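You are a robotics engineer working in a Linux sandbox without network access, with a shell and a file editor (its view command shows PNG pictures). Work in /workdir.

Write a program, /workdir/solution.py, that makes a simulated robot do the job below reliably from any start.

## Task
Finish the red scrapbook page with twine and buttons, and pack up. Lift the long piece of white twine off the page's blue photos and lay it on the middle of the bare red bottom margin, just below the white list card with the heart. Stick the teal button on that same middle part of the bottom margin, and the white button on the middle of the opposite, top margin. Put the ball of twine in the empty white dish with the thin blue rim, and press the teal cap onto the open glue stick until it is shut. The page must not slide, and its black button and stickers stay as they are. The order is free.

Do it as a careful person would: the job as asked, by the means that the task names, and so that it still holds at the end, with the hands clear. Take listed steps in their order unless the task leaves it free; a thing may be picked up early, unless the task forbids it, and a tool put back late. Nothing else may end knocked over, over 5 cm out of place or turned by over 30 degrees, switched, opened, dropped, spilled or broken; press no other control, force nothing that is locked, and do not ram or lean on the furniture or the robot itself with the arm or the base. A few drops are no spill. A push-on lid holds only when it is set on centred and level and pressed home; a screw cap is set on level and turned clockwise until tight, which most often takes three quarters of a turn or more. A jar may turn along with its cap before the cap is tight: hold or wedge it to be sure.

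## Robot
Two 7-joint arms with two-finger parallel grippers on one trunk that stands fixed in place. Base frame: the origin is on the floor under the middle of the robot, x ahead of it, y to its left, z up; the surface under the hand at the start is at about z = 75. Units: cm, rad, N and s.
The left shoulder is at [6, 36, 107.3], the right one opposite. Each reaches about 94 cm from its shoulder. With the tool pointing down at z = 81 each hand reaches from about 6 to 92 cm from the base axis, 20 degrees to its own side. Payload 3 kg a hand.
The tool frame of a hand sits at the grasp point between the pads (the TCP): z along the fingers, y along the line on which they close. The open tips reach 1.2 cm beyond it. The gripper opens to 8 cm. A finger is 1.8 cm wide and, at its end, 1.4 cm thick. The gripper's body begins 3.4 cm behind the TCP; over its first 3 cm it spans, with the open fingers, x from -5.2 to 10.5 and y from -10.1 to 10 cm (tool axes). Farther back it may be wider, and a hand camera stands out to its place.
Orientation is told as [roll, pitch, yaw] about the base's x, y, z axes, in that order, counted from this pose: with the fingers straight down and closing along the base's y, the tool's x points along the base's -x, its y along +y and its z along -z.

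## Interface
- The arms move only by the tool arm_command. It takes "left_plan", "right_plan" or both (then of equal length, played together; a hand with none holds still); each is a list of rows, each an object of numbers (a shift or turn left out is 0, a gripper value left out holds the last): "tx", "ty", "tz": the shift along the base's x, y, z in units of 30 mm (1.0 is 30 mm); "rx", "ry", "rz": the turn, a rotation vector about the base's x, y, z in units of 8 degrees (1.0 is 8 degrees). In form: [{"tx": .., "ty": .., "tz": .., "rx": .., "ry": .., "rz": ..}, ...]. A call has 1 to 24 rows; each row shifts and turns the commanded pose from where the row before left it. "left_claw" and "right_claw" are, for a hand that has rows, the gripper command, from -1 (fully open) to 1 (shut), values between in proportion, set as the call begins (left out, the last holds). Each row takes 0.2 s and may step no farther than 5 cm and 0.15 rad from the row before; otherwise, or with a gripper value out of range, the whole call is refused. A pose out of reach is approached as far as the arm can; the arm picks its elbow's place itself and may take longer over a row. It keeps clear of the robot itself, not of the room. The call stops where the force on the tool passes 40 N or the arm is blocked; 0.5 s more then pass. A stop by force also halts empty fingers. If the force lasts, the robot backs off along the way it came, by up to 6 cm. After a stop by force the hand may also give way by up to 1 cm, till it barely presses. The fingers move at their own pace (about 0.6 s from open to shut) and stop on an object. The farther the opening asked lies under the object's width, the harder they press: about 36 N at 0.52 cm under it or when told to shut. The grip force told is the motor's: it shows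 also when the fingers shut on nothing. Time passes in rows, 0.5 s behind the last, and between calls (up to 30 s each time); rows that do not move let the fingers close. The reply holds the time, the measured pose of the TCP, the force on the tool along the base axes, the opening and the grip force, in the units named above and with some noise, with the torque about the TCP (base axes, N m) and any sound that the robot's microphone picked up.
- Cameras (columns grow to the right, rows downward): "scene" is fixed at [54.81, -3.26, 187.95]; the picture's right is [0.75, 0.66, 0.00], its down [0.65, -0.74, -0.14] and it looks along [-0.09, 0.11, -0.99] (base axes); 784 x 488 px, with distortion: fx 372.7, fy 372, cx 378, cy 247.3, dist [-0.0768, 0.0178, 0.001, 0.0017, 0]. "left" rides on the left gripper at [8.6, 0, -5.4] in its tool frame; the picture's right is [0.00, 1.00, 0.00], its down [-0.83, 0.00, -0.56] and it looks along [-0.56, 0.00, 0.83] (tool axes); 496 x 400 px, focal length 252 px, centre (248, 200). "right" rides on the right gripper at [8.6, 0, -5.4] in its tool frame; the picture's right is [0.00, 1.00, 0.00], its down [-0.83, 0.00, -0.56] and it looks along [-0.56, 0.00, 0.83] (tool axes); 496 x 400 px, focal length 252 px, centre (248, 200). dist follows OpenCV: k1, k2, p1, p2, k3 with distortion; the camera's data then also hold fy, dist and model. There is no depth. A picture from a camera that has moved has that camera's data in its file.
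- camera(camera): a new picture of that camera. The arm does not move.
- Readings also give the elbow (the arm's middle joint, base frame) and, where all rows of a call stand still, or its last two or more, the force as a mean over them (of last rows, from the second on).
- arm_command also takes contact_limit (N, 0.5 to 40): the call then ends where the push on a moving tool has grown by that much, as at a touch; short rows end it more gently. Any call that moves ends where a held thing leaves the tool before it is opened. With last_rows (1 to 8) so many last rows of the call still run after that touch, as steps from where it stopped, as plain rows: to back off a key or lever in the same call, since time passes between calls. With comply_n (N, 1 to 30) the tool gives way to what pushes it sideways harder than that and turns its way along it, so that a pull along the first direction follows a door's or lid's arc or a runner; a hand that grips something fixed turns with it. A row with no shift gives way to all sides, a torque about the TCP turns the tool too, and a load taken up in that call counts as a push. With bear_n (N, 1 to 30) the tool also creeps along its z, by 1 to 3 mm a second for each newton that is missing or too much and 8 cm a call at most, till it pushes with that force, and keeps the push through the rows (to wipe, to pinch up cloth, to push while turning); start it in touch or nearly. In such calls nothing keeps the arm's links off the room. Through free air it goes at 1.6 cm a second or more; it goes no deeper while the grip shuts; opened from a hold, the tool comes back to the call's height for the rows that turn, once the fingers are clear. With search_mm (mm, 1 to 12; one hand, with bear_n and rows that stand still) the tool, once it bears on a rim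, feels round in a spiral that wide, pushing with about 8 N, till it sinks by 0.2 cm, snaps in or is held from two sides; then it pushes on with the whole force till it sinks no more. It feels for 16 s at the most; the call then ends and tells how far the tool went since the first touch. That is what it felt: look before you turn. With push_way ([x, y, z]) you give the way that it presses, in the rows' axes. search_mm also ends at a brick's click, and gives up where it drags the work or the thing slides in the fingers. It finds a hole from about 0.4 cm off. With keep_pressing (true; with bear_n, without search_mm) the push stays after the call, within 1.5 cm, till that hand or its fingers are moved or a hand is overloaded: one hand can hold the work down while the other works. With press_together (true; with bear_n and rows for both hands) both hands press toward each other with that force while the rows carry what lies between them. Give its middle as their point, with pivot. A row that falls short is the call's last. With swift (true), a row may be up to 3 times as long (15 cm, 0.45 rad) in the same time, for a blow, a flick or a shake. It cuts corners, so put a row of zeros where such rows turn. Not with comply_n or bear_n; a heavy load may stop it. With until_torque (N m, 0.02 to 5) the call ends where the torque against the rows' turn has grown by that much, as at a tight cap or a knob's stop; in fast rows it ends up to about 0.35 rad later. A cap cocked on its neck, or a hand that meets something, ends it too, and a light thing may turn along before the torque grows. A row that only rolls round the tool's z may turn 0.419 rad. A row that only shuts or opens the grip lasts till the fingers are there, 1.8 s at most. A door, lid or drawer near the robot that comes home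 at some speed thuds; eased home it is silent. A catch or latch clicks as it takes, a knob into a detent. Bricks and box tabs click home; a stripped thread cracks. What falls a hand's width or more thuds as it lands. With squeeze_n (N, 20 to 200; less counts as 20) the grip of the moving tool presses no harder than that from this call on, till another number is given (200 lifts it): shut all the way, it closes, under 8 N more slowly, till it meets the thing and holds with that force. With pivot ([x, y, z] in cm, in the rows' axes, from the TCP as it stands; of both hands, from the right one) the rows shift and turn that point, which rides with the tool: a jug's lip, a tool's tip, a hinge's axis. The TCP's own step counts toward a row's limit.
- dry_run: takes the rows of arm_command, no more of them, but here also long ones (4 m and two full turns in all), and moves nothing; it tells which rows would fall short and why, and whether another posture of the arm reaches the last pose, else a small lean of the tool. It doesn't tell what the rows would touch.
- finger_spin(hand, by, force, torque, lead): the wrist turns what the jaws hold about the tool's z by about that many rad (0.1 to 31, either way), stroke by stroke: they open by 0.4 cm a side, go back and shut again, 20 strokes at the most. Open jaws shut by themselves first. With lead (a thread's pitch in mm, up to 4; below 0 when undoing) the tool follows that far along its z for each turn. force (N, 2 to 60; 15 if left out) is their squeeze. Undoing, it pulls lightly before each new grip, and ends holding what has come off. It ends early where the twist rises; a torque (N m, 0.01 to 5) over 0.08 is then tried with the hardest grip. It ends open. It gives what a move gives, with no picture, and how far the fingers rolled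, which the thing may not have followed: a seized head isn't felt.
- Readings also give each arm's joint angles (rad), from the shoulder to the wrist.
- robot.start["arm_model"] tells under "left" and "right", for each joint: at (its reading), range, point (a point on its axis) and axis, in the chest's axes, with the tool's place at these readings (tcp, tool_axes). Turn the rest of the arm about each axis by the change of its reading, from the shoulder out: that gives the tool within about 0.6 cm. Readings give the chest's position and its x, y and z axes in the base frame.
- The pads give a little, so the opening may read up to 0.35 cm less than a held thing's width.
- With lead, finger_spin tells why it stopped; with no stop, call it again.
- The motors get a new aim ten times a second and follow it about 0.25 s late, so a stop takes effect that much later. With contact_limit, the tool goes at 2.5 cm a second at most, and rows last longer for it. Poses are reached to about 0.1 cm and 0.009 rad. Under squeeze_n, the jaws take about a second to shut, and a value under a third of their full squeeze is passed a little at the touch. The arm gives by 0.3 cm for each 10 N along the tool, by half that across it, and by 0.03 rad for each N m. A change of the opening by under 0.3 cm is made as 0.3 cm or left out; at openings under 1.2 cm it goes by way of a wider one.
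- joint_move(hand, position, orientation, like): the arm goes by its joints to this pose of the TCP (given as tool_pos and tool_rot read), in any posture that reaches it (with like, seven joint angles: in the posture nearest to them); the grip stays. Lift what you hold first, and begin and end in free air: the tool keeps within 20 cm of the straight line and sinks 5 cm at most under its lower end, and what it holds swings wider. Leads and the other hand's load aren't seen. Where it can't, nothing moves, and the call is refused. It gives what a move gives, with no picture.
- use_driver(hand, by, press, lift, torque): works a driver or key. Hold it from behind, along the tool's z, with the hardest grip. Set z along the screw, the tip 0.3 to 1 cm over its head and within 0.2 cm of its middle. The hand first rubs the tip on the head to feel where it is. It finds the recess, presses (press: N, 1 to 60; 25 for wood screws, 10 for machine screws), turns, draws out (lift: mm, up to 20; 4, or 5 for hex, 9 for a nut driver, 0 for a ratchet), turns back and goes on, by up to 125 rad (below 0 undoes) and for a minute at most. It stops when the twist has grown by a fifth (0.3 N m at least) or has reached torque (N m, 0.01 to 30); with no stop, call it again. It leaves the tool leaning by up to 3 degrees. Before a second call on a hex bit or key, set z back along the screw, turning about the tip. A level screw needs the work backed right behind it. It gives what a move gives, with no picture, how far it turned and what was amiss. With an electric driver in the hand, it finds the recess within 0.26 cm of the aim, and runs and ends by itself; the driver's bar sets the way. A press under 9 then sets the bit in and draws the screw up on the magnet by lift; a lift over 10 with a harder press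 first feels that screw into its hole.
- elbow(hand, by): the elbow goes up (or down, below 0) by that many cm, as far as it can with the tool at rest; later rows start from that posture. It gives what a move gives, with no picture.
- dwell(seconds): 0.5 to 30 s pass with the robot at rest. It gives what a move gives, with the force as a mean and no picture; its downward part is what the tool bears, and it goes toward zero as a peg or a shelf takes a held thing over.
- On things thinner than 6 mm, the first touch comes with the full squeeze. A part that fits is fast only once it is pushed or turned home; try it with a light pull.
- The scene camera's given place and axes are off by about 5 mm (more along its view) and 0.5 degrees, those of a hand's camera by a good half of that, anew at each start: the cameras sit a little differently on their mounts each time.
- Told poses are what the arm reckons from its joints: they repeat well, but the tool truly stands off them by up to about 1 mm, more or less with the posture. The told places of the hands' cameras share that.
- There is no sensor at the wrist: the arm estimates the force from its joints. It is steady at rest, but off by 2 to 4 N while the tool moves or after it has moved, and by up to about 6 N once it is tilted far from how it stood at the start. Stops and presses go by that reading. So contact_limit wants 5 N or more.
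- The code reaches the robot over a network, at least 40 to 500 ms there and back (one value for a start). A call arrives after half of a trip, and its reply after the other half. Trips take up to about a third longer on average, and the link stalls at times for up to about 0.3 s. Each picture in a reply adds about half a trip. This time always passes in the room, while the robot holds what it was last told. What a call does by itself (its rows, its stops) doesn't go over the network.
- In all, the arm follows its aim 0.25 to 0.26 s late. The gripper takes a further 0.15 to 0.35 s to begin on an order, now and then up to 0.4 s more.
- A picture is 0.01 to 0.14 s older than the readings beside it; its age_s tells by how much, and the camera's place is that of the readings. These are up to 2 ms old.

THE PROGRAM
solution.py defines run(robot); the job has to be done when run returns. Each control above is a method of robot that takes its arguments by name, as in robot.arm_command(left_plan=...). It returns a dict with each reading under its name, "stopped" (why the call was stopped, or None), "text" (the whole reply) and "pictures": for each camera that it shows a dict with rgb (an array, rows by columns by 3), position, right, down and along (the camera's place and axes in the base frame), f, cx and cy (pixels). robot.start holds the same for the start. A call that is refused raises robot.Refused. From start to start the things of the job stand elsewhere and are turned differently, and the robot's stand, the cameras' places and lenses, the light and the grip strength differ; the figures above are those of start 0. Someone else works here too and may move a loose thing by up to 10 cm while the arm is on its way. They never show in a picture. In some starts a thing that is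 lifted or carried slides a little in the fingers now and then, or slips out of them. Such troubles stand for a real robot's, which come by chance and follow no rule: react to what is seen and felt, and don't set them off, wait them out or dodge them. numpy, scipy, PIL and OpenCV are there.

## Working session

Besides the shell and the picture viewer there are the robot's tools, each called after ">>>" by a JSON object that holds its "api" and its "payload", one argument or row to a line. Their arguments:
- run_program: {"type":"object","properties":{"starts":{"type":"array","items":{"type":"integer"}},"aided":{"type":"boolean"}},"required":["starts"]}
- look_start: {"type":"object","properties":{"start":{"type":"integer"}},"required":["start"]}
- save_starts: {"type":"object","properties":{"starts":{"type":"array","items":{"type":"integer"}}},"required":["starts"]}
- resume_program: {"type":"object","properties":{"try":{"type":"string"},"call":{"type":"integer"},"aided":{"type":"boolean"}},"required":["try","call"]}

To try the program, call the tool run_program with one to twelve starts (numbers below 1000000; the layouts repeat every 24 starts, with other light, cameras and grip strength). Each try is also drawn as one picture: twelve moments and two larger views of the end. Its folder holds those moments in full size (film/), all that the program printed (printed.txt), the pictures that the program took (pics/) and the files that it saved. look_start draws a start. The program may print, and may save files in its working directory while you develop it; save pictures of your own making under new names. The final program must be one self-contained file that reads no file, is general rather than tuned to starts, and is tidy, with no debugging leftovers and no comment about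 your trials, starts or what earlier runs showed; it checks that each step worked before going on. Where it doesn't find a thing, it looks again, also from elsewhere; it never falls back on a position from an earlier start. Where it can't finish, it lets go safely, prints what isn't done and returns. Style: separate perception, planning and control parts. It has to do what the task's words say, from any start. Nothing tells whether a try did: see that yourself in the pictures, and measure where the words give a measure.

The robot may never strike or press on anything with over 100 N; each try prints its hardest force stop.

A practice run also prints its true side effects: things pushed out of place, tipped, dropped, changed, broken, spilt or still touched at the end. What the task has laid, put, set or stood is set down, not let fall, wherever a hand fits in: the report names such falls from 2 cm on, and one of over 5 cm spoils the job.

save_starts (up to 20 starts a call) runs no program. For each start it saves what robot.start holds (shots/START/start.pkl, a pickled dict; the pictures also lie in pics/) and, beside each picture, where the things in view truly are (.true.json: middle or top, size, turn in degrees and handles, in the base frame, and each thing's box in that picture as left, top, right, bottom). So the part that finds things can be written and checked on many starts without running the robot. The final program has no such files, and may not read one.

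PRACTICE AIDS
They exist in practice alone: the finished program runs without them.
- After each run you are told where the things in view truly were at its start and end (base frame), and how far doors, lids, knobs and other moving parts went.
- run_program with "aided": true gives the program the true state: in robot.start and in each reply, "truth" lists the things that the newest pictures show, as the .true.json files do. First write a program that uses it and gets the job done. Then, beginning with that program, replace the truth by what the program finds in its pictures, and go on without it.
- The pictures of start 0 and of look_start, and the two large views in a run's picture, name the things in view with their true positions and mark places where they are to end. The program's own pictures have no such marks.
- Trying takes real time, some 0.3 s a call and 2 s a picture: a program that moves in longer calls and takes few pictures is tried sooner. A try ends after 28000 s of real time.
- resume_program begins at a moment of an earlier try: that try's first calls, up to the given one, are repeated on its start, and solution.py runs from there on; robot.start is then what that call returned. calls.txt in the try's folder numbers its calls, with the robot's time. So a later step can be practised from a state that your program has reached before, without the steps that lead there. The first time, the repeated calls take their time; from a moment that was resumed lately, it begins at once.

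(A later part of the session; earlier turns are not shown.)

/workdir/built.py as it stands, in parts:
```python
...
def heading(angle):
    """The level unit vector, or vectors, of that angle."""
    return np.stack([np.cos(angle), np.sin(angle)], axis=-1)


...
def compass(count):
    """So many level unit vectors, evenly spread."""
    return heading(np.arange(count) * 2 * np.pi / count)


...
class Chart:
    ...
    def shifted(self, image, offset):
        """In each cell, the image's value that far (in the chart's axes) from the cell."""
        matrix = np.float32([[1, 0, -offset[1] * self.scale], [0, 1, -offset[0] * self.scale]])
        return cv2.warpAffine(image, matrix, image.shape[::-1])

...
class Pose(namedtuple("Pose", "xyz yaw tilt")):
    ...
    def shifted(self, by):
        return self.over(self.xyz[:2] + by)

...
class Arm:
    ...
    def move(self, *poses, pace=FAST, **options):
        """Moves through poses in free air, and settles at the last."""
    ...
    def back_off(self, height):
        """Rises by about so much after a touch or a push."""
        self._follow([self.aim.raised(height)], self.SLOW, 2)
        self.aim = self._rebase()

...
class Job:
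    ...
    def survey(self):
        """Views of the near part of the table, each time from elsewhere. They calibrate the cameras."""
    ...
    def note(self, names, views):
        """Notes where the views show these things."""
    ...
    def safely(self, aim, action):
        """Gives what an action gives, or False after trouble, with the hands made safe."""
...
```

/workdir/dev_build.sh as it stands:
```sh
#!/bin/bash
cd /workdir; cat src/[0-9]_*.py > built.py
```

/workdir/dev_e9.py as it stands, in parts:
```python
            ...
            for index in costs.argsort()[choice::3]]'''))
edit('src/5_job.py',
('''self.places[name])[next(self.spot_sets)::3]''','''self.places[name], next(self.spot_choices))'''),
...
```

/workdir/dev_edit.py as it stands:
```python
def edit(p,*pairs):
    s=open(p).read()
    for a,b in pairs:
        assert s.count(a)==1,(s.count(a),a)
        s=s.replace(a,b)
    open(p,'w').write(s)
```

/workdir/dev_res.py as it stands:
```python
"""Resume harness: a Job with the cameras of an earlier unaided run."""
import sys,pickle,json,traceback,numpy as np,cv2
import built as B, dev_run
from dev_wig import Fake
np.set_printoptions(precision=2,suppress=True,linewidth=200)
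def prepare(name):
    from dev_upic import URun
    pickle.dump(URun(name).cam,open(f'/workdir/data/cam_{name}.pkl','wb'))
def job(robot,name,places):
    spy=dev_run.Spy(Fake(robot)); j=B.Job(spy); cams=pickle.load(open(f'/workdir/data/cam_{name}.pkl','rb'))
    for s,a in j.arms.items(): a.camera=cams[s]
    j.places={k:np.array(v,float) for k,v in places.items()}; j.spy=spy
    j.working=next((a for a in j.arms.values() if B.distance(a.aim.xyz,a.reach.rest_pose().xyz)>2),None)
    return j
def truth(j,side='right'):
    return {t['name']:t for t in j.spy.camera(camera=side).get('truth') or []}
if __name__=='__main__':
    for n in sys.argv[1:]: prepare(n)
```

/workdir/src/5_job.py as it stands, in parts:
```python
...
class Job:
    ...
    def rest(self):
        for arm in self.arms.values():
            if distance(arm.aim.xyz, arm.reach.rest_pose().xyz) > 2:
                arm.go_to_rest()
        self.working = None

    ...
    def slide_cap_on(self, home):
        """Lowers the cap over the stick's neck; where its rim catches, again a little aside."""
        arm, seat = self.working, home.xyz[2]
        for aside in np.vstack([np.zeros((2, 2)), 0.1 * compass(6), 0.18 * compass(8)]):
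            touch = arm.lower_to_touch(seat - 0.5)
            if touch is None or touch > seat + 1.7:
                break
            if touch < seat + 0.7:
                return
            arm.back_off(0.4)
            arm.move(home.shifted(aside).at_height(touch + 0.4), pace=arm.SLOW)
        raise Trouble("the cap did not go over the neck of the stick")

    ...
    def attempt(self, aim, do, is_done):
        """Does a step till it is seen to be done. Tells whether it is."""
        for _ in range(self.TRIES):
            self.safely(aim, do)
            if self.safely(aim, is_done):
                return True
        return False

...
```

View /workdir/view/a.png

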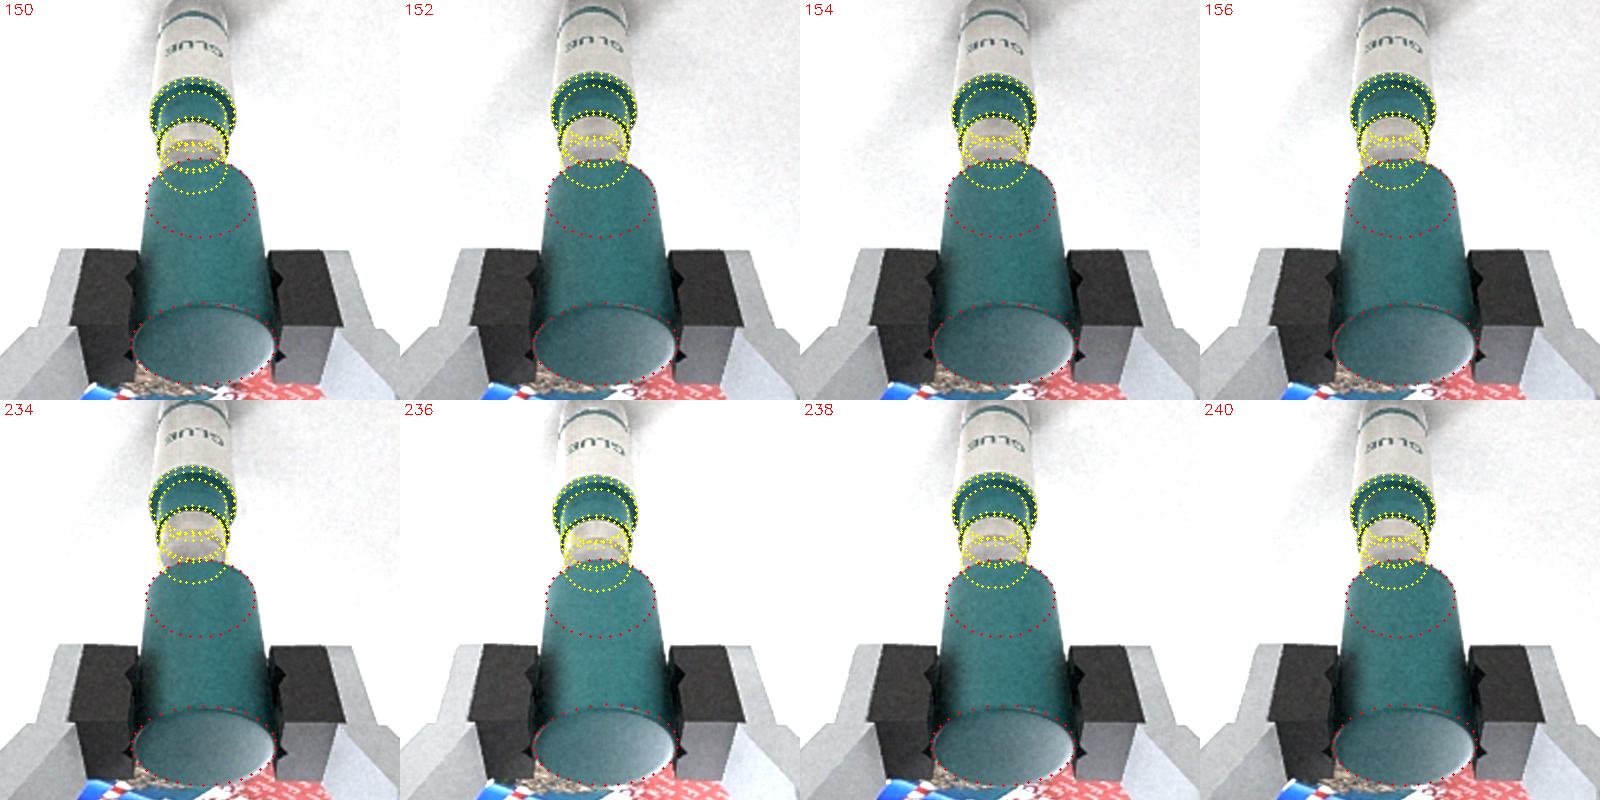

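```bash
cd /workdir && python - <<'EOF'
from dev_edit import edit
edit('src/5_job.py',
("""        for aside in np.vstack([np.zeros((2, 2)), 0.1 * compass(6), 0.18 * compass(8)]):
""","""        for count in range(24):
"""),
("""            arm.back_off(0.4)
            arm.move(home.shifted(aside)""","""            aside = 0.042 * np.sqrt(count) * heading(2.4 * count)       # these fill a disc evenly
            arm.back_off(0.4)
            arm.move(home.shifted(aside)"""))
EOF
./dev_build.sh; sed -n '100,108p' runs/049_start168/calls.txt
cat > solution.py <<'EOF'
import sys; sys.path.insert(0,'/workdir')
from dev_res import *
def run(robot):
    j=job(robot,'040_168',{'cap':(37,5),'stick':(37.7,-15.9)})
    print(j.attempt('shut',j.shut_stick,j.stick_is_shut)); j.rest()
EOF
```

```text
100 218.7 s arm_command
101 224.1 s arm_command
102 225.3 s arm_command
103 226.6 s arm_command
104 229.2 s arm_command
105 234.0 s arm_command
106 235.2 s arm_command
107 235.3 s camera
108 237.6 s arm_command
```

>>> {"api": "resume_program", "payload": {
  "try": "049_start168",
  "call": 104
}}

```text
start 168: the program ran to its end; ended at 317 s after 50 calls; force stops 0; side effects: none; picture: runs/050_start168/film.png
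truly, at the start (base frame, cm): long piece of twine middle [67.8, -3.1, 75.5]; page bottom margin top [56.8, 5.4, 75.0], turned -95.0 degrees; self-adhesive button middle [47.9, -3.6, 75.3], turned -9.0 degrees; page top margin top [82.5, -0.4, 75.0], turned -95.0 degrees; self-adhesive button middle [40.6, 12.3, 75.3], turned 81.0 degrees; ball of twine middle [43.7, 24.4, 78.3], turned 23.0 degrees; bead dish middle [40.9, 46.6, 76.2], turned -70.0 degrees; glue stick middle [37.7, -15.9, 79.1], turned -59.0 degrees; film strip paper middle [59.3, 33.9, 75.0], its own corners [[56.6, 34.8, 75.0], [57.7, 31.6, 75.0], [62.0, 33.1, 75.0], [61.0, 36.3, 75.0]], 100% lying open; paper camera middle [59.3, 36.2, 75.2], its own corners [[57.5, 38.4, 75.2], [56.4, 35.8, 75.2], [61.1, 33.9, 75.2], [62.2, 36.5, 75.3]], 100% lying open; paper clock face middle [59.5, 36.6, 75.1], its own corners [[58.1, 37.9, 75.1], [58.1, 35.1, 75.1], [61.0, 35.2, 75.2], [61.0, 38.1, 75.2]], 100% lying open; paper pennant middle [59.6, 36.7, 75.2], its own corners [[58.3, 36.7, 75.2], [58.3, 36.5, 75.2], [61.4, 35.5, 75.3], [60.4, 38.1, 75.2]], 100% lying open; black paper offcut middle [56.6, 38.6, 75.0], its own corners [[52.5, 39.2, 75.0], [55.8, 35.1, 75.0], [60.4, 37.5, 75.0], [57.6, 42.7, 75.0]], 100% lying open; paper film frame middle [63.2, 35.6, 75.3], its own corners [[61.7, 36.1, 75.2], [62.1, 34.4, 75.2], [64.6, 35.1, 75.3], [64.2, 36.9, 75.3]], 100% lying open; small paper flag middle [57.4, 39.3, 75.2], its own corners [[57.0, 39.0, 75.2], [57.0, 38.9, 75.2], [57.8, 38.6, 75.2], [57.7, 40.7, 75.2]], 100% lying open; round paper tag middle [62.7, 37.9, 75.3], its own corners [[60.8, 39.8, 75.2], [60.7, 35.8, 75.3], [64.7, 36.0, 75.4], [64.7, 40.1, 75.3]], 100% lying open
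truly, at the end (base frame, cm): long piece of twine middle [67.8, -3.1, 75.5]; page bottom margin top [56.8, 5.4, 75.0], turned -95.0 degrees; self-adhesive button middle [47.9, -3.6, 75.3], turned -9.0 degrees; page top margin top [82.5, -0.4, 75.0], turned -95.0 degrees; self-adhesive button middle [40.6, 12.3, 75.3], turned 81.0 degrees; ball of twine middle [41.0, 46.7, 79.1], turned 57.0 degrees; bead dish middle [40.9, 46.6, 76.2], turned -70.0 degrees; glue stick middle [37.7, -15.8, 79.1], turned -59.0 degrees; paper label middle [56.9, 40.8, 75.2], its own corners [[56.9, 42.2, 75.2], [56.4, 39.5, 75.2], [56.9, 39.3, 75.2], [57.4, 42.1, 75.2]], 100% lying open; card strip middle [58.0, -56.5, 75.0], turned -93.0 degrees; black paper offcut middle [56.6, 38.6, 75.0], its own corners [[52.5, 39.2, 75.0], [55.8, 35.1, 75.0], [60.4, 37.5, 75.0], [57.6, 42.7, 75.0]], 100% lying open; starry paper card middle [58.8, 42.6, 75.1], its own corners [[56.7, 46.1, 75.1], [56.3, 38.6, 75.1], [61.0, 39.1, 75.2], [61.2, 46.6, 75.2]], 100% lying open; white tape roll middle [59.5, 41.8, 75.7], turned -90.0 degrees; paper ticket middle [59.5, 41.9, 75.2], its own corners [[57.6, 42.7, 75.2], [59.6, 39.7, 75.2], [61.4, 41.0, 75.3], [59.4, 44.0, 75.2]], 100% lying open; seat ticket middle [59.2, 41.1, 75.2], its own corners [[58.0, 43.3, 75.2], [58.6, 38.6, 75.2], [60.2, 38.9, 75.2], [60.1, 43.6, 75.2]], 100% lying open; paper camera middle [59.3, 36.2, 75.2], its own corners [[57.5, 38.4, 75.2], [56.4, 35.8, 75.2], [61.1, 33.9, 75.2], [62.2, 36.5, 75.3]], 100% lying open
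True
```

```bash
cd /workdir && grep -c "slide_cap_on/lower" runs/050_start168/log.txt; grep "slide_cap_on/lower\|press" runs/050_start168/log.txt | cut -c1-140; cat > solution.py <<'EOF'
import sys; sys.path.insert(0,'/workdir')
from dev_res import *
def run(robot):
    j=job(robot,'040_165',{'teal button':(36.8,4.6)})
    j.safely('look',lambda: j.note(B.SIZES,j.survey())); j.places.pop('cap',None); print(j.places)
    j.places.setdefault('teal button',np.array((36.8,4.6)))
    j.safely('twine',j.find_twine)
    n='teal button'
    print(j.attempt('teal',B.partial(j.stick_button,n,B.BOTTOM_MARGIN),B.partial(j.button_is_stuck,n,B.BOTTOM_MARGIN))); j.rest()
EOF
```

```text
8
23 shut_stick/slide_cap_on/lower_to_touch arm r24 {'contact_limit': 5.0} t265.8 p[ 37.54 -15.96  85.86] F[-1.5  0.1  0.2] w2.42 g22.6 q[0.5 
24 shut_stick/slide_cap_on/lower_to_touch arm r24 {'contact_limit': 5.0} t268.5 p[ 37.57 -15.93  85.45] F[-0.7  0.9  2.1] w2.42 g23.3 q[0.5 
27 shut_stick/slide_cap_on/lower_to_touch arm r24 {'contact_limit': 5.0} t273.6 p[ 37.58 -15.83  85.44] F[-1.8 -0.8  1.5] w2.42 g22.7 q[0.5 
30 shut_stick/slide_cap_on/lower_to_touch arm r24 {'contact_limit': 5.0} t278.3 p[ 37.49 -15.84  85.44] F[-2.1 -0.2  1.7] w2.42 g22.8 q[0.5 
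33 shut_stick/slide_cap_on/lower_to_touch arm r24 {'contact_limit': 5.0} t282.9 p[ 37.47 -15.93  85.45] F[-0.5  0.3  1.4] w2.42 g22.6 q[0.5 
36 shut_stick/slide_cap_on/lower_to_touch arm r24 {'contact_limit': 5.0} t288.0 p[ 37.57 -15.79  85.47] F[-1.8 -0.4  2.1] w2.42 g22.6 q[0.5 
39 shut_stick/slide_cap_on/lower_to_touch arm r24 {'contact_limit': 5.0} t292.8 p[ 37.42 -15.87  85.46] F[-0.6 -0.2  1.3] w2.42 g22.6 q[0.5 
42 shut_stick/slide_cap_on/lower_to_touch arm r24 {'contact_limit': 5.0} t300.9 p[ 37.58 -15.92  84.42] F[-1.   1.2  1.7] w2.42 g22.3 q[ 0.5
43 shut_stick/press arm r8 {'bear_n': 15.0} t303.1 p[ 37.76 -15.76  84.24] F[-2.7 -1.2 16.7] w2.42 g22.6 q[ 0.5 -0.   0.3] HEARD snap
```

>>> {"api": "resume_program", "payload": {
  "try": "040_start165",
  "call": 118
}}

```text
start 165: the program ran to its end; ended at 478 s after 85 calls; force stops 0; side effects: none; picture: runs/051_start165/film.png
truly, at the start (base frame, cm): long piece of twine middle [67.8, -8.1, 75.5]; page bottom margin top [56.8, 0.4, 75.0], turned -95.0 degrees; self-adhesive button middle [33.5, -14.8, 75.3], turned 159.0 degrees; page top margin top [82.5, -5.4, 75.0], turned -95.0 degrees; self-adhesive button middle [28.5, 6.1, 75.3], turned -30.0 degrees; ball of twine middle [30.1, 29.4, 78.3], turned -130.0 degrees; bead dish middle [34.6, 45.5, 76.2], turned -32.0 degrees; glue stick middle [29.1, -24.9, 79.1], turned 170.0 degrees; film strip paper middle [59.3, 28.9, 75.0], its own corners [[56.6, 29.8, 75.0], [57.7, 26.6, 75.0], [62.0, 28.1, 75.0], [61.0, 31.3, 75.0]], 100% lying open; paper camera middle [59.3, 31.2, 75.2], its own corners [[57.5, 33.4, 75.2], [56.4, 30.8, 75.2], [61.1, 28.9, 75.2], [62.2, 31.5, 75.3]], 100% lying open; paper clock face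 middle [59.5, 31.6, 75.1], its own corners [[58.1, 32.9, 75.1], [58.1, 30.1, 75.1], [61.0, 30.2, 75.2], [61.0, 33.1, 75.2]], 100% lying open; paper pennant middle [59.6, 31.7, 75.2], its own corners [[58.3, 31.7, 75.2], [58.3, 31.5, 75.2], [61.4, 30.5, 75.3], [60.4, 33.1, 75.2]], 100% lying open; black paper offcut middle [56.6, 33.6, 75.0], its own corners [[52.5, 34.2, 75.0], [55.8, 30.1, 75.0], [60.4, 32.5, 75.0], [57.6, 37.7, 75.0]], 100% lying open; small paper flag middle [57.4, 34.3, 75.2], its own corners [[57.0, 34.0, 75.2], [57.0, 33.9, 75.2], [57.8, 33.6, 75.2], [57.7, 35.7, 75.2]], 100% lying open; paper film frame middle [63.2, 30.6, 75.3], its own corners [[61.7, 31.1, 75.2], [62.1, 29.4, 75.2], [64.6, 30.1, 75.3], [64.2, 31.9, 75.3]], 100% lying open; paper label middle [56.9, 35.8, 75.2], its own corners [[56.9, 37.2, 75.2], [56.4, 34.5, 75.2], [56.9, 34.3, 75.2], [57.4, 37.1, 75.2]], 100% lying open
truly, at the end (base frame, cm): long piece of twine middle [56.3, 1.1, 75.1]; page bottom margin top [56.7, 0.4, 75.0], turned -95.0 degrees; self-adhesive button middle [33.5, -14.8, 75.3], turned 159.0 degrees; page top margin top [82.4, -5.4, 75.0], turned -95.0 degrees; self-adhesive button middle [56.8, 0.5, 75.3], turned -53.0 degrees; ball of twine middle [34.6, 45.4, 79.1], turned -96.0 degrees; bead dish middle [34.6, 45.5, 76.2], turned -32.0 degrees; glue stick middle [29.2, -24.9, 79.1], turned 170.0 degrees; glue stick cap middle [29.2, -24.9, 83.0], turned -76.0 degrees; card strip middle [58.0, -61.5, 75.0], turned -93.0 degrees; starry paper card middle [58.8, 37.6, 75.1], its own corners [[56.7, 41.1, 75.1], [56.3, 33.6, 75.1], [61.0, 34.1, 75.2], [61.2, 41.6, 75.2]], 100% lying open; white tape roll middle [59.5, 36.8, 75.7], turned -90.0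 degrees; black paper offcut middle [56.6, 33.6, 75.0], its own corners [[52.5, 34.2, 75.0], [55.8, 30.1, 75.0], [60.4, 32.5, 75.0], [57.6, 37.7, 75.0]], 100% lying open; paper ticket middle [59.5, 36.9, 75.2], its own corners [[57.6, 37.7, 75.2], [59.5, 34.7, 75.2], [61.4, 36.0, 75.3], [59.4, 39.0, 75.2]], 100% lying open; seat ticket middle [59.2, 36.1, 75.2], its own corners [[58.0, 38.3, 75.2], [58.6, 33.6, 75.2], [60.2, 33.9, 75.2], [60.1, 38.6, 75.2]], 100% lying open; blank photo paper middle [58.0, 66.5, 75.0], turned -84.0 degrees
{'teal button': array([36.81,  4.61]), 'white button': array([ 33.75, -14.83]), 'ball': array([34.47, 45.74])}
True
```

```bash
cd /workdir && grep "turn/" runs/051_start165/log.txt | cut -c1-175 | sed 's/stick_button\/lay_button\/set_right\///' | tail -16; ./dev_build.sh; awk 'length>105' built.py; python dev_mock.py 0.05 0 3 | tail -5; python -m pyflakes built.py 2>&1 | head; cp built.py solution.py; cp built.py ckpt_052.py
```

```text
39 turn/approach/travel arm r3  t376.3 p[37.15  4.99 81.6 ] F[ 0.3 -1.3 -0.5] w4.0 g0.1 q[ 0.3 -0.2  1.6]
40 turn/approach/look cam r  {}
41 turn/pick_up/descend arm r13 {'contact_limit': 8.0} t380.2 p[37.1   5.01 77.47] F[0.5 0.6 1.6] w4.0 g0.0 q[ 0.3 -0.2  1.6]
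42 turn/pick_up/lower_to_touch arm r22 {'contact_limit': 5.0} t384.7 p[37.1   5.04 76.47] F[ 0.6 -0.1  1.1] w4.0 g0.1 q[ 0.3 -0.2  1.6] STOP 
43 turn/pick_up/back_off arm r3  t386.1 p[37.1   5.04 76.58] F[ 0.6  0.5 -0.2] w4.0 g0.0 q[ 0.3 -0.2  1.6]
44 turn/pick_up/grip arm r1 {'squeeze_n': 25, 'right_claw': 1.0} t387.5 p[37.1   5.04 76.58] F[ 0.6  0.5 -0.2] w2.16 g26.8 q[ 0.3 -0.2  1.6]
45 turn/pick_up/carry arm r5  t389.3 p[37.09  5.06 78.49] F[ 0.7  0.  -1.5] w2.16 g27.2 q[ 0.3 -0.2  1.6]
46 turn/pick_up/carry arm r18  t393.7 p[37.32  4.79 78.48] F[-1.   0.3 -0.2] w2.13 g27.4 q[-0.7 -0.2  0.5]
47 turn/set_down/lower_to_touch arm r24 {'contact_limit': 5.0} t399.3 p[37.3   4.84 76.91] F[-0.1  0.   3.3] w2.13 g26.5 q[-0.8  0.1  0.5]
48 turn/set_down/lower_to_touch arm r24 {'contact_limit': 5.0} t400.6 p[37.33  4.87 76.93] F[0.  0.4 1.8] w2.13 g26.9 q[-0.8  0.1  0.5] STOP 
49 turn/drag/grip arm r1 {'squeeze_n': 20, 'right_claw': 1.0} t402.1 p[37.32  4.88 76.94] F[0.  0.5 1. ] w2.16 g16.8 q[-0.8  0.1  0.5]
50 turn/drag arm r13 {'bear_n': 12.0} t405.5 p[36.29  5.71 76.51] F[ 0.6  1.2 10.8] w2.16 g16.0 q[-0.8  0.1  0.5]
51 turn/drag/back_off arm r3  t406.9 p[36.32  5.59 76.52] F[-0.9  0.6  0.2] w2.16 g17.0 q[-0.8  0.1  0.5]
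52 turn/let_go/back_off arm r3  t408.3 p[36.32  5.6  76.74] F[-0.8  0.4 -0.8] w2.16 g17.0 q[-0.8  0.1  0.5]
53 turn/let_go/grip arm r1 {'squeeze_n': 200, 'right_claw': 0.21} t409.5 p[36.32  5.59 76.74] F[-0.7  0.5 -0.7] w3.17 g0.0 q[-0.8  0.1  0.5]
54 turn/let_go/back_off arm r10  t412.3 p[36.29  5.52 81.67] F[-0.2  0.1 -1.8] w3.17 g0.1 q[-0.9  0.1  0.5]
All done.
start 0 calls 211 time 459
All done.
start 3 calls 188 time 412
python3.13: No module named pyflakes
```

>>> {"api": "run_program", "payload": {
  "starts": [176,177,178,179,180,181,182,183,184,185,186,187]
}}

```text
start 176: the program ran to its end; ended at 450 s after 196 calls; force stops 0; side effects: none; picture: runs/052_start176/film.png
truly, at the start (base frame, cm): long piece of twine middle [72.8, -3.1, 75.5]; page bottom margin top [61.8, 5.4, 75.0], turned -95.0 degrees; self-adhesive button middle [50.1, -3.8, 75.3], turned -58.0 degrees; page top margin top [87.5, -0.4, 75.0], turned -95.0 degrees; self-adhesive button middle [44.5, 3.6, 75.3], turned 65.0 degrees; ball of twine middle [35.5, 17.2, 78.3], turned -139.0 degrees; bead dish middle [40.0, 48.7, 76.2], turned 134.0 degrees; glue stick middle [42.0, -18.3, 79.1], turned -30.0 degrees; film strip paper middle [64.3, 33.9, 75.0], its own corners [[61.6, 34.8, 75.0], [62.7, 31.6, 75.0], [67.0, 33.1, 75.0], [66.0, 36.3, 75.0]], 100% lying open; paper camera middle [64.3, 36.2, 75.2], its own corners [[62.5, 38.4, 75.2], [61.4, 35.8, 75.2], [66.1, 33.9, 75.2], [67.2, 36.5, 75.3]], 100% lying open; black paper offcut middle [61.6, 38.6, 75.0], its own corners [[57.5, 39.2, 75.0], [60.8, 35.1, 75.0], [65.4, 37.5, 75.0], [62.6, 42.7, 75.0]], 100% lying open; paper pennant middle [64.6, 36.7, 75.2], its own corners [[63.3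, 36.7, 75.2], [63.3, 36.5, 75.2], [66.4, 35.5, 75.3], [65.4, 38.1, 75.2]], 100% lying open; paper label middle [61.9, 40.8, 75.2], its own corners [[61.9, 42.2, 75.2], [61.4, 39.5, 75.2], [61.9, 39.3, 75.2], [62.4, 42.1, 75.2]], 100% lying open; paper film frame middle [68.2, 35.6, 75.3], its own corners [[66.7, 36.1, 75.2], [67.1, 34.4, 75.2], [69.6, 35.1, 75.3], [69.2, 36.9, 75.3]], 100% lying open; seat ticket middle [64.2, 41.1, 75.2], its own corners [[63.0, 43.3, 75.2], [63.6, 38.6, 75.2], [65.2, 38.9, 75.2], [65.1, 43.6, 75.2]], 100% lying open; white tape roll middle [64.5, 41.8, 75.7], turned -90.0 degrees
truly, at the end (base frame, cm): long piece of twine middle [61.1, 6.4, 75.2]; page bottom margin top [61.8, 5.4, 75.0], turned -95.0 degrees; self-adhesive button middle [86.7, -3.0, 75.3], turned 105.0 degrees; page top margin top [87.5, -0.4, 75.0], turned -95.0 degrees; self-adhesive button middle [62.3, 4.7, 75.3], turned 12.0 degrees; ball of twine middle [39.9, 48.8, 79.1], turned -85.0 degrees; bead dish middle [40.0, 48.7, 76.2], turned 134.0 degrees; glue stick middle [42.1, -18.3, 79.1], turned -30.0 degrees; glue stick cap middle [42.1, -18.3, 83.0], turned -65.0 degrees; paper word strip middle [61.0, 41.4, 75.1], its own corners [[60.8, 42.8, 75.1], [60.7, 40.0, 75.1], [61.2, 39.9, 75.1], [61.3, 42.8, 75.1]], 100% lying open; paper label middle [61.9, 40.8, 75.2], its own corners [[61.9, 42.2, 75.2], [61.4, 39.5, 75.2], [61.9, 39.3, 75.2], [62.4, 42.1, 75.2]], 100% lying open; card strip middle [63.0, -56.5, 75.0], turned -93.0 degrees; black paper offcut middle [61.6, 38.6, 75.0], its own corners [[57.5, 39.2, 75.0], [60.8, 35.1, 75.0], [65.4, 37.5, 75.0], [62.6, 42.7, 75.0]], 100% lying open; starry paper card middle [63.8, 42.6, 75.1], its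 own corners [[61.7, 46.1, 75.1], [61.3, 38.6, 75.1], [66.0, 39.1, 75.2], [66.2, 46.6, 75.2]], 100% lying open; white tape roll middle [64.5, 41.8, 75.7], turned -90.0 degrees; seat ticket middle [64.2, 41.1, 75.2], its own corners [[63.0, 43.3, 75.2], [63.6, 38.6, 75.2], [65.2, 38.9, 75.2], [65.1, 43.6, 75.2]], 100% lying open
truly, parts that move: press crank turns from 0 (shut) to 360 (open) degrees: 0 at the start, 0 to 0 on the way, 0 at the end
All done.

start 177: the program ran to its end; ended at 430 s after 206 calls; force stops 0; side effects: none; picture: runs/052_start177/film.png
truly, at the start (base frame, cm): long piece of twine middle [67.8, -3.0, 75.5]; page bottom margin top [56.8, 5.5, 75.0], turned -95.0 degrees; self-adhesive button middle [41.9, -7.4, 75.3], turned 131.0 degrees; page top margin top [82.5, -0.4, 75.0], turned -95.0 degrees; self-adhesive button middle [27.0, 9.1, 75.3], turned 67.0 degrees; ball of twine middle [40.9, 37.0, 78.3], turned -107.0 degrees; bead dish middle [28.5, 29.3, 76.2], turned 81.0 degrees; glue stick middle [28.6, -22.3, 79.1], turned -41.0 degrees; brown tape roll middle [68.7, 28.6, 75.3], turned -90.0 degrees; short piece of twine middle [64.1, 8.7, 75.3]; self-adhesive button middle [62.1, 7.5, 75.4], turned -70.0 degrees; film strip paper middle [59.3, 34.0, 75.0], its own corners [[56.6, 34.8, 75.0], [57.7, 31.6, 75.0], [62.0, 33.1, 75.0], [61.0, 36.4, 75.0]], 100% lying open; paper film frame middle [63.2, 35.6, 75.3], its own corners [[61.7, 36.2, 75.2], [62.1, 34.4, 75.2], [64.6, 35.1, 75.3], [64.2, 36.9, 75.3]], 100% lying open; paper camera middle [59.3, 36.2, 75.2], its own corners [[57.5, 38.4, 75.2], [56.4, 35.8, 75.2], [61.1, 34.0, 75.2], [62.2, 36.5, 75.3]], 100% lying open; paper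 pennant middle [59.6, 36.7, 75.2], its own corners [[58.3, 36.7, 75.2], [58.3, 36.5, 75.2], [61.3, 35.5, 75.3], [60.4, 38.1, 75.2]], 100% lying open; paper clock face middle [59.5, 36.6, 75.1], its own corners [[58.1, 38.0, 75.1], [58.1, 35.1, 75.1], [61.0, 35.2, 75.2], [61.0, 38.1, 75.2]], 100% lying open
truly, at the end (base frame, cm): long piece of twine middle [56.3, 6.2, 75.1]; page bottom margin top [56.7, 5.5, 75.0], turned -95.0 degrees; self-adhesive button middle [82.4, -0.7, 75.3], turned -63.0 degrees; page top margin top [82.5, -0.3, 75.0], turned -95.0 degrees; self-adhesive button middle [57.7, 4.0, 75.3], turned -30.0 degrees; ball of twine middle [28.6, 29.2, 79.1], turned -125.0 degrees; bead dish middle [28.5, 29.3, 76.2], turned 81.0 degrees; glue stick middle [28.6, -22.2, 79.1], turned -41.0 degrees; glue stick cap middle [28.6, -22.2, 83.0], turned -77.0 degrees; paper label middle [56.9, 40.8, 75.2], its own corners [[56.9, 42.2, 75.2], [56.4, 39.5, 75.2], [56.9, 39.3, 75.2], [57.4, 42.1, 75.2]], 100% lying open; card strip middle [58.0, -56.5, 75.0], turned -93.0 degrees; black paper offcut middle [56.6, 38.6, 75.0], its own corners [[52.5, 39.3, 75.0], [55.8, 35.1, 75.0], [60.4, 37.5, 75.0], [57.6, 42.7, 75.0]], 100% lying open; starry paper card middle [58.8, 42.6, 75.1], its own corners [[56.7, 46.1, 75.1], [56.2, 38.6, 75.1], [61.0, 39.1, 75.2], [61.2, 46.6, 75.2]], 100% lying open; white tape roll middle [59.4, 41.8, 75.7], turned -90.0 degrees; paper ticket middle [59.5, 41.9, 75.2], its own corners [[57.6, 42.7, 75.2], [59.5, 39.7, 75.2], [61.4, 41.0, 75.3], [59.4, 44.0, 75.2]], 100% lying open; seat ticket middle [59.2, 41.1, 75.2], its own corners [[58.0, 43.3, 75.2], [58.5, 38.6, 75.2], [60.2, 38.9, 75.2], [60.1, 43.6, 75.2]], 100%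 lying open
truly, parts that move: punch lever turns from -14 (shut) to 0 (open) degrees: -14 at the start, -14 to -14 on the way, -14 at the end; press crank turns from 0 (shut) to 360 (open) degrees: 0 at the start, 0 to 0 on the way, 0 at the end; punch ram slides from -1 (shut) to 14 (open) mm: 12.2 at the start, 12.2 to 12.2 on the way, 12.2 at the end
To stick on the teal button: the right hand was stopped in row 13 (right hand): the held thing left the tool; the commanded pose is now the measured one.
All done.

start 178: the program ran to its end; ended at 414 s after 188 calls; force stops 0; side effects: none; picture: runs/052_start178/film.png
truly, at the start (base frame, cm): long piece of twine middle [67.8, -3.0, 75.5]; page bottom margin top [56.8, 5.5, 75.0], turned -95.0 degrees; self-adhesive button middle [42.4, 5.8, 75.3], turned 21.0 degrees; page top margin top [82.5, -0.4, 75.0], turned -95.0 degrees; self-adhesive button middle [33.0, 7.6, 75.3], turned 45.0 degrees; ball of twine middle [27.2, 26.1, 78.3], turned 179.0 degrees; bead dish middle [43.5, 44.2, 76.2], turned -163.0 degrees; glue stick middle [38.4, -19.8, 79.1], turned 75.0 degrees; self-adhesive button middle [67.0, -28.5, 75.3], turned -90.0 degrees; film strip paper middle [59.3, 34.0, 75.0], its own corners [[56.6, 34.8, 75.0], [57.7, 31.6, 75.0], [62.0, 33.1, 75.0], [61.0, 36.4, 75.0]], 100% lying open; self-adhesive button middle [67.5, -33.5, 75.3], turned -65.0 degrees; paper camera middle [59.3, 36.2, 75.2], its own corners [[57.5, 38.4, 75.2], [56.4, 35.8, 75.2], [61.1, 34.0, 75.2], [62.2, 36.5, 75.3]], 100% lying open; black paper offcut middle [56.6, 38.6, 75.0], its own corners [[52.5, 39.3, 75.0], [55.8, 35.1, 75.0], [60.4, 37.5, 75.0], [57.6, 42.7, 75.0]], 100%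 lying open; paper film frame middle [63.2, 35.6, 75.3], its own corners [[61.7, 36.2, 75.2], [62.1, 34.4, 75.2], [64.6, 35.1, 75.3], [64.2, 36.9, 75.3]], 100% lying open; self-adhesive button middle [62.1, 7.5, 75.4], turned -70.0 degrees; glue stick cap middle [42.0, -24.0, 76.7], turned -90.0 degrees
truly, at the end (base frame, cm): long piece of twine middle [56.6, 6.1, 75.1]; page bottom margin top [57.0, 5.6, 75.0], turned -95.0 degrees; self-adhesive button middle [82.6, -0.3, 75.3], turned 177.0 degrees; page top margin top [82.7, -0.2, 75.0], turned -95.0 degrees; self-adhesive button middle [56.8, 2.4, 75.3], turned -20.0 degrees; ball of twine middle [43.5, 44.2, 79.1], turned -144.0 degrees; bead dish middle [43.5, 44.2, 76.2], turned -163.0 degrees; glue stick middle [38.5, -19.7, 79.1], turned 75.0 degrees; paper word strip middle [56.0, 41.4, 75.1], its own corners [[55.8, 42.8, 75.1], [55.7, 40.0, 75.1], [56.2, 39.9, 75.1], [56.3, 42.8, 75.1]], 100% lying open; paper label middle [56.9, 40.8, 75.2], its own corners [[56.9, 42.2, 75.2], [56.4, 39.5, 75.2], [56.9, 39.3, 75.2], [57.4, 42.1, 75.2]], 100% lying open; glue stick cap middle [38.5, -19.7, 83.0], turned -37.0 degrees; card strip middle [58.0, -56.5, 75.0], turned -93.0 degrees; black paper offcut middle [56.6, 38.6, 75.0], its own corners [[52.5, 39.3, 75.0], [55.8, 35.1, 75.0], [60.4, 37.5, 75.0], [57.6, 42.7, 75.0]], 100% lying open; starry paper card middle [58.8, 42.6, 75.1], its own corners [[56.7, 46.1, 75.1], [56.2, 38.6, 75.1], [61.0, 39.1, 75.2], [61.2, 46.6, 75.2]], 100% lying open; small paper flag middle [57.4, 39.3, 75.2], its own corners [[57.0, 39.1, 75.2], [57.0, 38.9, 75.2], [57.8, 38.6, 75.2], [57.7, 40.7, 75.2]], 100% lying open; white tape roll middle [59.4, 41.8, 75.7], turned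 -90.0 degrees
All done.

start 179: the program ran to its end; ended at 379 s after 190 calls; force stops 0; side effects: none; picture: runs/052_start179/film.png
truly, at the start (base frame, cm): long piece of twine middle [67.8, -13.0, 75.5]; page bottom margin top [56.8, -4.5, 75.0], turned -95.0 degrees; self-adhesive button middle [38.7, -18.2, 75.3], turned 179.0 degrees; page top margin top [82.5, -10.4, 75.0], turned -95.0 degrees; self-adhesive button middle [33.8, 1.2, 75.3], turned 126.0 degrees; ball of twine middle [42.6, 6.4, 78.3], turned 63.0 degrees; bead dish middle [32.6, 34.8, 76.2], turned -15.0 degrees; glue stick middle [34.4, -28.7, 79.1], turned -63.0 degrees; glue stick cap middle [42.0, -34.0, 76.7], turned -90.0 degrees; self-adhesive button middle [62.1, -2.5, 75.4], turned -70.0 degrees; short piece of twine middle [64.1, -1.3, 75.3]; heart sticker middle [65.3, -5.0, 75.2], turned -90.0 degrees; film strip paper middle [59.3, 24.0, 75.0], its own corners [[56.6, 24.8, 75.0], [57.7, 21.6, 75.0], [62.0, 23.1, 75.0], [61.0, 26.4, 75.0]], 100% lying open; paper camera middle [59.3, 26.2, 75.2], its own corners [[57.5, 28.4, 75.2], [56.4, 25.8, 75.2], [61.1, 24.0, 75.2], [62.2, 26.5, 75.3]], 100% lying open; paper pennant middle [59.6, 26.7, 75.2], its own corners [[58.3, 26.7, 75.2], [58.3, 26.5, 75.2], [61.3, 25.5, 75.3], [60.4, 28.1, 75.2]], 100% lying open; brown tape roll middle [68.7, 18.6, 75.3], turned -90.0 degrees
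truly, at the end (base frame, cm): long piece of twine middle [57.1, -3.7, 75.1]; page bottom margin top [56.8, -4.5, 75.0], turned -95.0 degrees; self-adhesive button middle [82.6, -10.6, 75.3], turned -11.0 degrees; page top margin top [82.6, -10.4, 75.0], turned -95.0 degrees; self-adhesive button middle [57.5, -5.3, 75.3], turned 73.0 degrees; ball of twine middle [32.6, 34.9, 79.1], turned 106.0 degrees; bead dish middle [32.6, 34.8, 76.2], turned -15.0 degrees; glue stick middle [34.4, -28.7, 79.1], turned -63.0 degrees; glue stick cap middle [34.4, -28.7, 83.0], turned -79.0 degrees; blank photo paper middle [58.0, 61.5, 75.0], turned -84.0 degrees; card strip middle [58.0, -66.5, 75.0], turned -93.0 degrees; paper label middle [56.9, 30.8, 75.2], its own corners [[56.9, 32.2, 75.2], [56.4, 29.5, 75.2], [56.9, 29.3, 75.2], [57.4, 32.1, 75.2]], 100% lying open; starry paper card middle [58.8, 32.6, 75.1], its own corners [[56.7, 36.1, 75.1], [56.2, 28.6, 75.1], [61.0, 29.1, 75.2], [61.2, 36.6, 75.2]], 100% lying open; desk cleaner bottle trigger middle [65.9, 79.0, 93.0], turned to -0.0 degrees (shut 0.0, open 20.0); white tape roll middle [59.4, 31.8, 75.7], turned -90.0 degrees; paper ticket middle [59.5, 31.9, 75.2], its own corners [[57.6, 32.7, 75.2], [59.5, 29.7, 75.2], [61.4, 31.0, 75.3], [59.4, 34.0, 75.2]], 100% lying open
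truly, parts that move: desk cleaner bottle trigger turns from 0 (shut) to 20 (open) degrees: -0 at the start, -0 to -0 on the way, -0 at the end
All done.

start 180: the program ran to its end; ended at 449 s after 194 calls; force stops 0; side effects: none; picture: runs/052_start180/film.png
truly, at the start (base frame, cm): long piece of twine middle [67.8, 1.9, 75.5]; page bottom margin top [56.8, 10.4, 75.0], turned -95.0 degrees; self-adhesive button middle [45.9, 8.5, 75.3], turned -11.0 degrees; page top margin top [82.5, 4.6, 75.0], turned -95.0 degrees; self-adhesive button middle [28.4, 13.2, 75.3], turned -144.0 degrees; ball of twine middle [36.6, 11.9, 78.3], turned -156.0 degrees; bead dish middle [37.6, 47.1, 76.2], turned -10.0 degrees; glue stick middle [35.7, -14.9, 79.1], turned -102.0 degrees; glue stick cap middle [42.0, -19.0, 76.7], turned -90.0 degrees; brown tape roll middle [68.7, 33.6, 75.3], turned -90.0 degrees; film strip paper middle [59.3, 38.9, 75.0], its own corners [[56.6, 39.8, 75.0], [57.7, 36.6, 75.0], [62.0, 38.1, 75.0], [61.0, 41.3, 75.0]], 100% lying open; paper film frame middle [63.2, 40.6, 75.3], its own corners [[61.7, 41.1, 75.2], [62.1, 39.4, 75.2], [64.6, 40.1, 75.3], [64.2, 41.9, 75.3]], 100% lying open; short piece of twine middle [64.1, 13.7, 75.3]; self-adhesive button middle [62.1, 12.5, 75.4], turned -70.0 degrees; paper camera middle [59.3, 41.2, 75.2], its own corners [[57.5, 43.4, 75.2], [56.4, 40.8, 75.2], [61.1, 38.9, 75.2], [62.2, 41.5, 75.3]], 100% lying open; paper pennant middle [59.6, 41.7, 75.2], its own corners [[58.3, 41.7, 75.2], [58.3, 41.5, 75.2], [61.4, 40.5, 75.3], [60.4, 43.1, 75.2]], 100% lying open
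truly, at the end (base frame, cm): long piece of twine middle [56.0, 11.8, 75.1]; page bottom margin top [56.9, 10.5, 75.0], turned -95.0 degrees; self-adhesive button middle [82.5, 4.4, 75.3], turned 136.0 degrees; page top margin top [82.6, 4.6, 75.0], turned -95.0 degrees; self-adhesive button middle [57.4, 9.8, 75.3], turned 154.0 degrees; ball of twine middle [37.6, 47.1, 79.1], turned -98.0 degrees; bead dish middle [37.6, 47.1, 76.2], turned -10.0 degrees; glue stick middle [35.7, -14.9, 79.1], turned -102.0 degrees; paper label middle [56.9, 45.8, 75.2], its own corners [[56.9, 47.2, 75.2], [56.4, 44.5, 75.2], [56.9, 44.3, 75.2], [57.4, 47.1, 75.2]], 100% lying open; black paper offcut middle [56.6, 43.6, 75.0], its own corners [[52.5, 44.2, 75.0], [55.8, 40.1, 75.0], [60.4, 42.5, 75.0], [57.6, 47.7, 75.0]], 100% lying open; card strip middle [58.0, -51.5, 75.0], turned -93.0 degrees; small paper flag middle [57.4, 44.3, 75.2], its own corners [[57.0, 44.0, 75.2], [57.0, 43.9, 75.2], [57.8, 43.6, 75.2], [57.7, 45.7, 75.2]], 100% lying open; white tape roll middle [59.5, 46.8, 75.7], turned -90.0 degrees; starry paper card middle [58.8, 47.6, 75.1], its own corners [[56.7, 51.1, 75.1], [56.3, 43.6, 75.1], [61.0, 44.1, 75.2], [61.2, 51.6, 75.2]], 100% lying open; seat ticket middle [59.2, 46.1, 75.2], its own corners [[58.0, 48.3, 75.2], [58.6, 43.6, 75.2], [60.2, 43.9, 75.2], [60.1, 48.6, 75.2]], 100% lying open; paper ticket middle [59.5, 46.9, 75.2], its own corners [[57.6, 47.7, 75.2], [59.6, 44.7, 75.2], [61.4, 46.0, 75.3], [59.4, 49.0, 75.2]], 100% lying open
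truly, parts that move: press crank turns from 0 (shut) to 360 (open) degrees: 0 at the start, 0 to 0 on the way, 0 at the end; punch lever turns from -14 (shut) to 0 (open) degrees: -14 at the start, -14 to -14 on the way, -14 at the end
All done.

start 181: the program ran to its end; ended at 419 s after 196 calls; force stops 0; side effects: none; picture: runs/052_start181/film.png
truly, at the start (base frame, cm): long piece of twine middle [72.8, -8.1, 75.5]; page bottom margin top [61.8, 0.4, 75.0], turned -95.0 degrees; self-adhesive button middle [46.4, -18.7, 75.3], turned 102.0 degrees; page top margin top [87.5, -5.4, 75.0], turned -95.0 degrees; self-adhesive button middle [44.5, 7.9, 75.3], turned 36.0 degrees; ball of twine middle [38.3, -5.4, 78.3], turned -149.0 degrees; bead dish middle [39.6, 41.3, 76.2], turned 151.0 degrees; glue stick middle [35.5, -24.1, 79.1], turned -147.0 degrees; glue stick cap middle [47.0, -29.0, 76.7], turned -90.0 degrees; film strip paper middle [64.3, 28.9, 75.0], its own corners [[61.6, 29.8, 75.0], [62.7, 26.6, 75.0], [67.0, 28.1, 75.0], [66.0, 31.3, 75.0]], 100% lying open; paper camera middle [64.3, 31.2, 75.2], its own corners [[62.5, 33.4, 75.2], [61.4, 30.8, 75.2], [66.1, 28.9, 75.2], [67.2, 31.5, 75.3]], 100% lying open; paper clock face middle [64.5, 31.6, 75.1], its own corners [[63.1, 32.9, 75.1], [63.1, 30.1, 75.1], [66.0, 30.2, 75.2], [66.0, 33.1, 75.2]], 100% lying open; black paper offcut middle [61.6, 33.6, 75.0], its own corners [[57.5, 34.2, 75.0], [60.8, 30.1, 75.0], [65.4, 32.5, 75.0], [62.6, 37.7, 75.0]], 100% lying open; paper label middle [61.9, 35.8, 75.2], its own corners [[61.9, 37.2, 75.2], [61.4, 34.5, 75.2], [61.9, 34.3, 75.2], [62.4, 37.1, 75.2]], 100% lying open; paper film frame middle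 [68.2, 30.6, 75.3], its own corners [[66.7, 31.1, 75.2], [67.1, 29.4, 75.2], [69.6, 30.1, 75.3], [69.2, 31.9, 75.3]], 100% lying open; paper word strip middle [61.0, 36.4, 75.1], its own corners [[60.8, 37.8, 75.1], [60.7, 35.0, 75.1], [61.2, 34.9, 75.1], [61.3, 37.8, 75.1]], 100% lying open
truly, at the end (base frame, cm): long piece of twine middle [61.4, 1.7, 75.1]; page bottom margin top [62.1, 0.5, 75.0], turned -95.0 degrees; self-adhesive button middle [87.8, -5.6, 75.3], turned -80.0 degrees; page top margin top [87.8, -5.3, 75.0], turned -95.0 degrees; self-adhesive button middle [63.2, -1.2, 75.3], turned 75.0 degrees; ball of twine middle [39.7, 41.4, 79.1], turned -89.0 degrees; bead dish middle [39.6, 41.3, 76.2], turned 151.0 degrees; glue stick middle [35.6, -24.0, 79.1], turned -147.0 degrees; glue stick cap middle [35.6, -24.0, 83.0], turned -78.0 degrees; paper word strip middle [61.0, 36.4, 75.1], its own corners [[60.8, 37.8, 75.1], [60.7, 35.0, 75.1], [61.2, 34.9, 75.1], [61.3, 37.8, 75.1]], 100% lying open; card strip middle [63.0, -61.5, 75.0], turned -93.0 degrees; paper label middle [61.9, 35.8, 75.2], its own corners [[61.9, 37.2, 75.2], [61.4, 34.5, 75.2], [61.9, 34.3, 75.2], [62.4, 37.1, 75.2]], 100% lying open; starry paper card middle [63.8, 37.6, 75.1], its own corners [[61.7, 41.1, 75.1], [61.3, 33.6, 75.1], [66.0, 34.1, 75.2], [66.2, 41.6, 75.2]], 100% lying open; black paper offcut middle [61.6, 33.6, 75.0], its own corners [[57.5, 34.2, 75.0], [60.8, 30.1, 75.0], [65.4, 32.5, 75.0], [62.6, 37.7, 75.0]], 100% lying open; white tape roll middle [64.5, 36.8, 75.7], turned -90.0 degrees; paper ticket middle [64.5, 36.9, 75.2], its own corners [[62.6, 37.7, 75.2], [64.5, 34.7, 75.2], [66.4, 36.0, 75.3], [64.4, 39.0, 75.2]], 100% lying open
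truly, parts that move: punch lever turns from -14 (shut) to 0 (open) degrees: -14 at the start, -14 to -14 on the way, -14 at the end; punch ram slides from -1 (shut) to 14 (open) mm: 12.2 at the start, 12.2 to 12.2 on the way, 12.2 at the end
All done.

start 182: the program ran to its end; ended at 379 s after 185 calls; force stops 0; side effects: none; picture: runs/052_start182/film.png
truly, at the start (base frame, cm): long piece of twine middle [67.8, -3.1, 75.5]; page bottom margin top [56.8, 5.4, 75.0], turned -95.0 degrees; self-adhesive button middle [26.9, -17.4, 75.3], turned -139.0 degrees; page top margin top [82.5, -0.4, 75.0], turned -95.0 degrees; self-adhesive button middle [25.2, 2.6, 75.3], turned -3.0 degrees; ball of twine middle [37.3, 19.1, 78.3], turned -10.0 degrees; bead dish middle [43.9, 51.7, 76.2], turned 127.0 degrees; glue stick middle [38.3, -18.4, 79.1], turned 92.0 degrees; glue stick cap middle [42.0, -24.0, 76.7], turned -90.0 degrees; self-adhesive button middle [67.0, -28.5, 75.3], turned -90.0 degrees; self-adhesive button middle [67.5, -33.5, 75.3], turned -65.0 degrees; ticket booth sticker middle [68.3, -8.1, 75.6], turned -90.0 degrees; film strip paper middle [59.3, 33.9, 75.0], its own corners [[56.6, 34.8, 75.0], [57.7, 31.6, 75.0], [62.0, 33.1, 75.0], [61.0, 36.3, 75.0]], 100% lying open; paper camera middle [59.3, 36.2, 75.2], its own corners [[57.5, 38.4, 75.2], [56.4, 35.8, 75.2], [61.1, 33.9, 75.2], [62.2, 36.5, 75.3]], 100% lying open; card middle [76.0, -33.0, 75.0], turned -86.0 degrees; self-adhesive button middle [62.1, 7.5, 75.4], turned -70.0 degrees
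truly, at the end (base frame, cm): long piece of twine middle [56.4, 5.8, 75.1]; page bottom margin top [56.8, 5.5, 75.0], turned -95.0 degrees; self-adhesive button middle [82.6, -0.6, 75.3], turned -66.0 degrees; page top margin top [82.5, -0.4, 75.0], turned -95.0 degrees; self-adhesive button middle [57.2, 3.1, 75.3], turned -74.0 degrees; ball of twine middle [44.0, 51.7, 79.1], turned 40.0 degrees; bead dish middle [43.9, 51.7, 76.2], turned 127.0 degrees; glue stick middle [38.4, -18.4, 79.1], turned 92.0 degrees; paper word strip middle [56.0, 41.4, 75.1], its own corners [[55.8, 42.8, 75.1], [55.7, 40.0, 75.1], [56.2, 39.9, 75.1], [56.3, 42.8, 75.1]], 100% lying open; paper label middle [56.9, 40.8, 75.2], its own corners [[56.9, 42.2, 75.2], [56.4, 39.5, 75.2], [56.9, 39.3, 75.2], [57.4, 42.1, 75.2]], 100% lying open; card strip middle [58.0, -56.5, 75.0], turned -93.0 degrees; black paper offcut middle [56.6, 38.6, 75.0], its own corners [[52.5, 39.2, 75.0], [55.8, 35.1, 75.0], [60.4, 37.5, 75.0], [57.6, 42.7, 75.0]], 100% lying open; small paper flag middle [57.4, 39.3, 75.2], its own corners [[57.0, 39.0, 75.2], [57.0, 38.9, 75.2], [57.8, 38.6, 75.2], [57.7, 40.7, 75.2]], 100% lying open; starry paper card middle [58.8, 42.6, 75.1], its own corners [[56.7, 46.1, 75.1], [56.3, 38.6, 75.1], [61.0, 39.1, 75.2], [61.2, 46.6, 75.2]], 100% lying open; white tape roll middle [59.5, 41.8, 75.7], turned -90.0 degrees; paper ticket middle [59.5, 41.9, 75.2], its own corners [[57.6, 42.7, 75.2], [59.6, 39.7, 75.2], [61.4, 41.0, 75.3], [59.4, 44.0, 75.2]], 100% lying open
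All done.

start 183: the program ran to its end; ended at 389 s after 186 calls; force stops 0; side effects: none; picture: runs/052_start183/film.png
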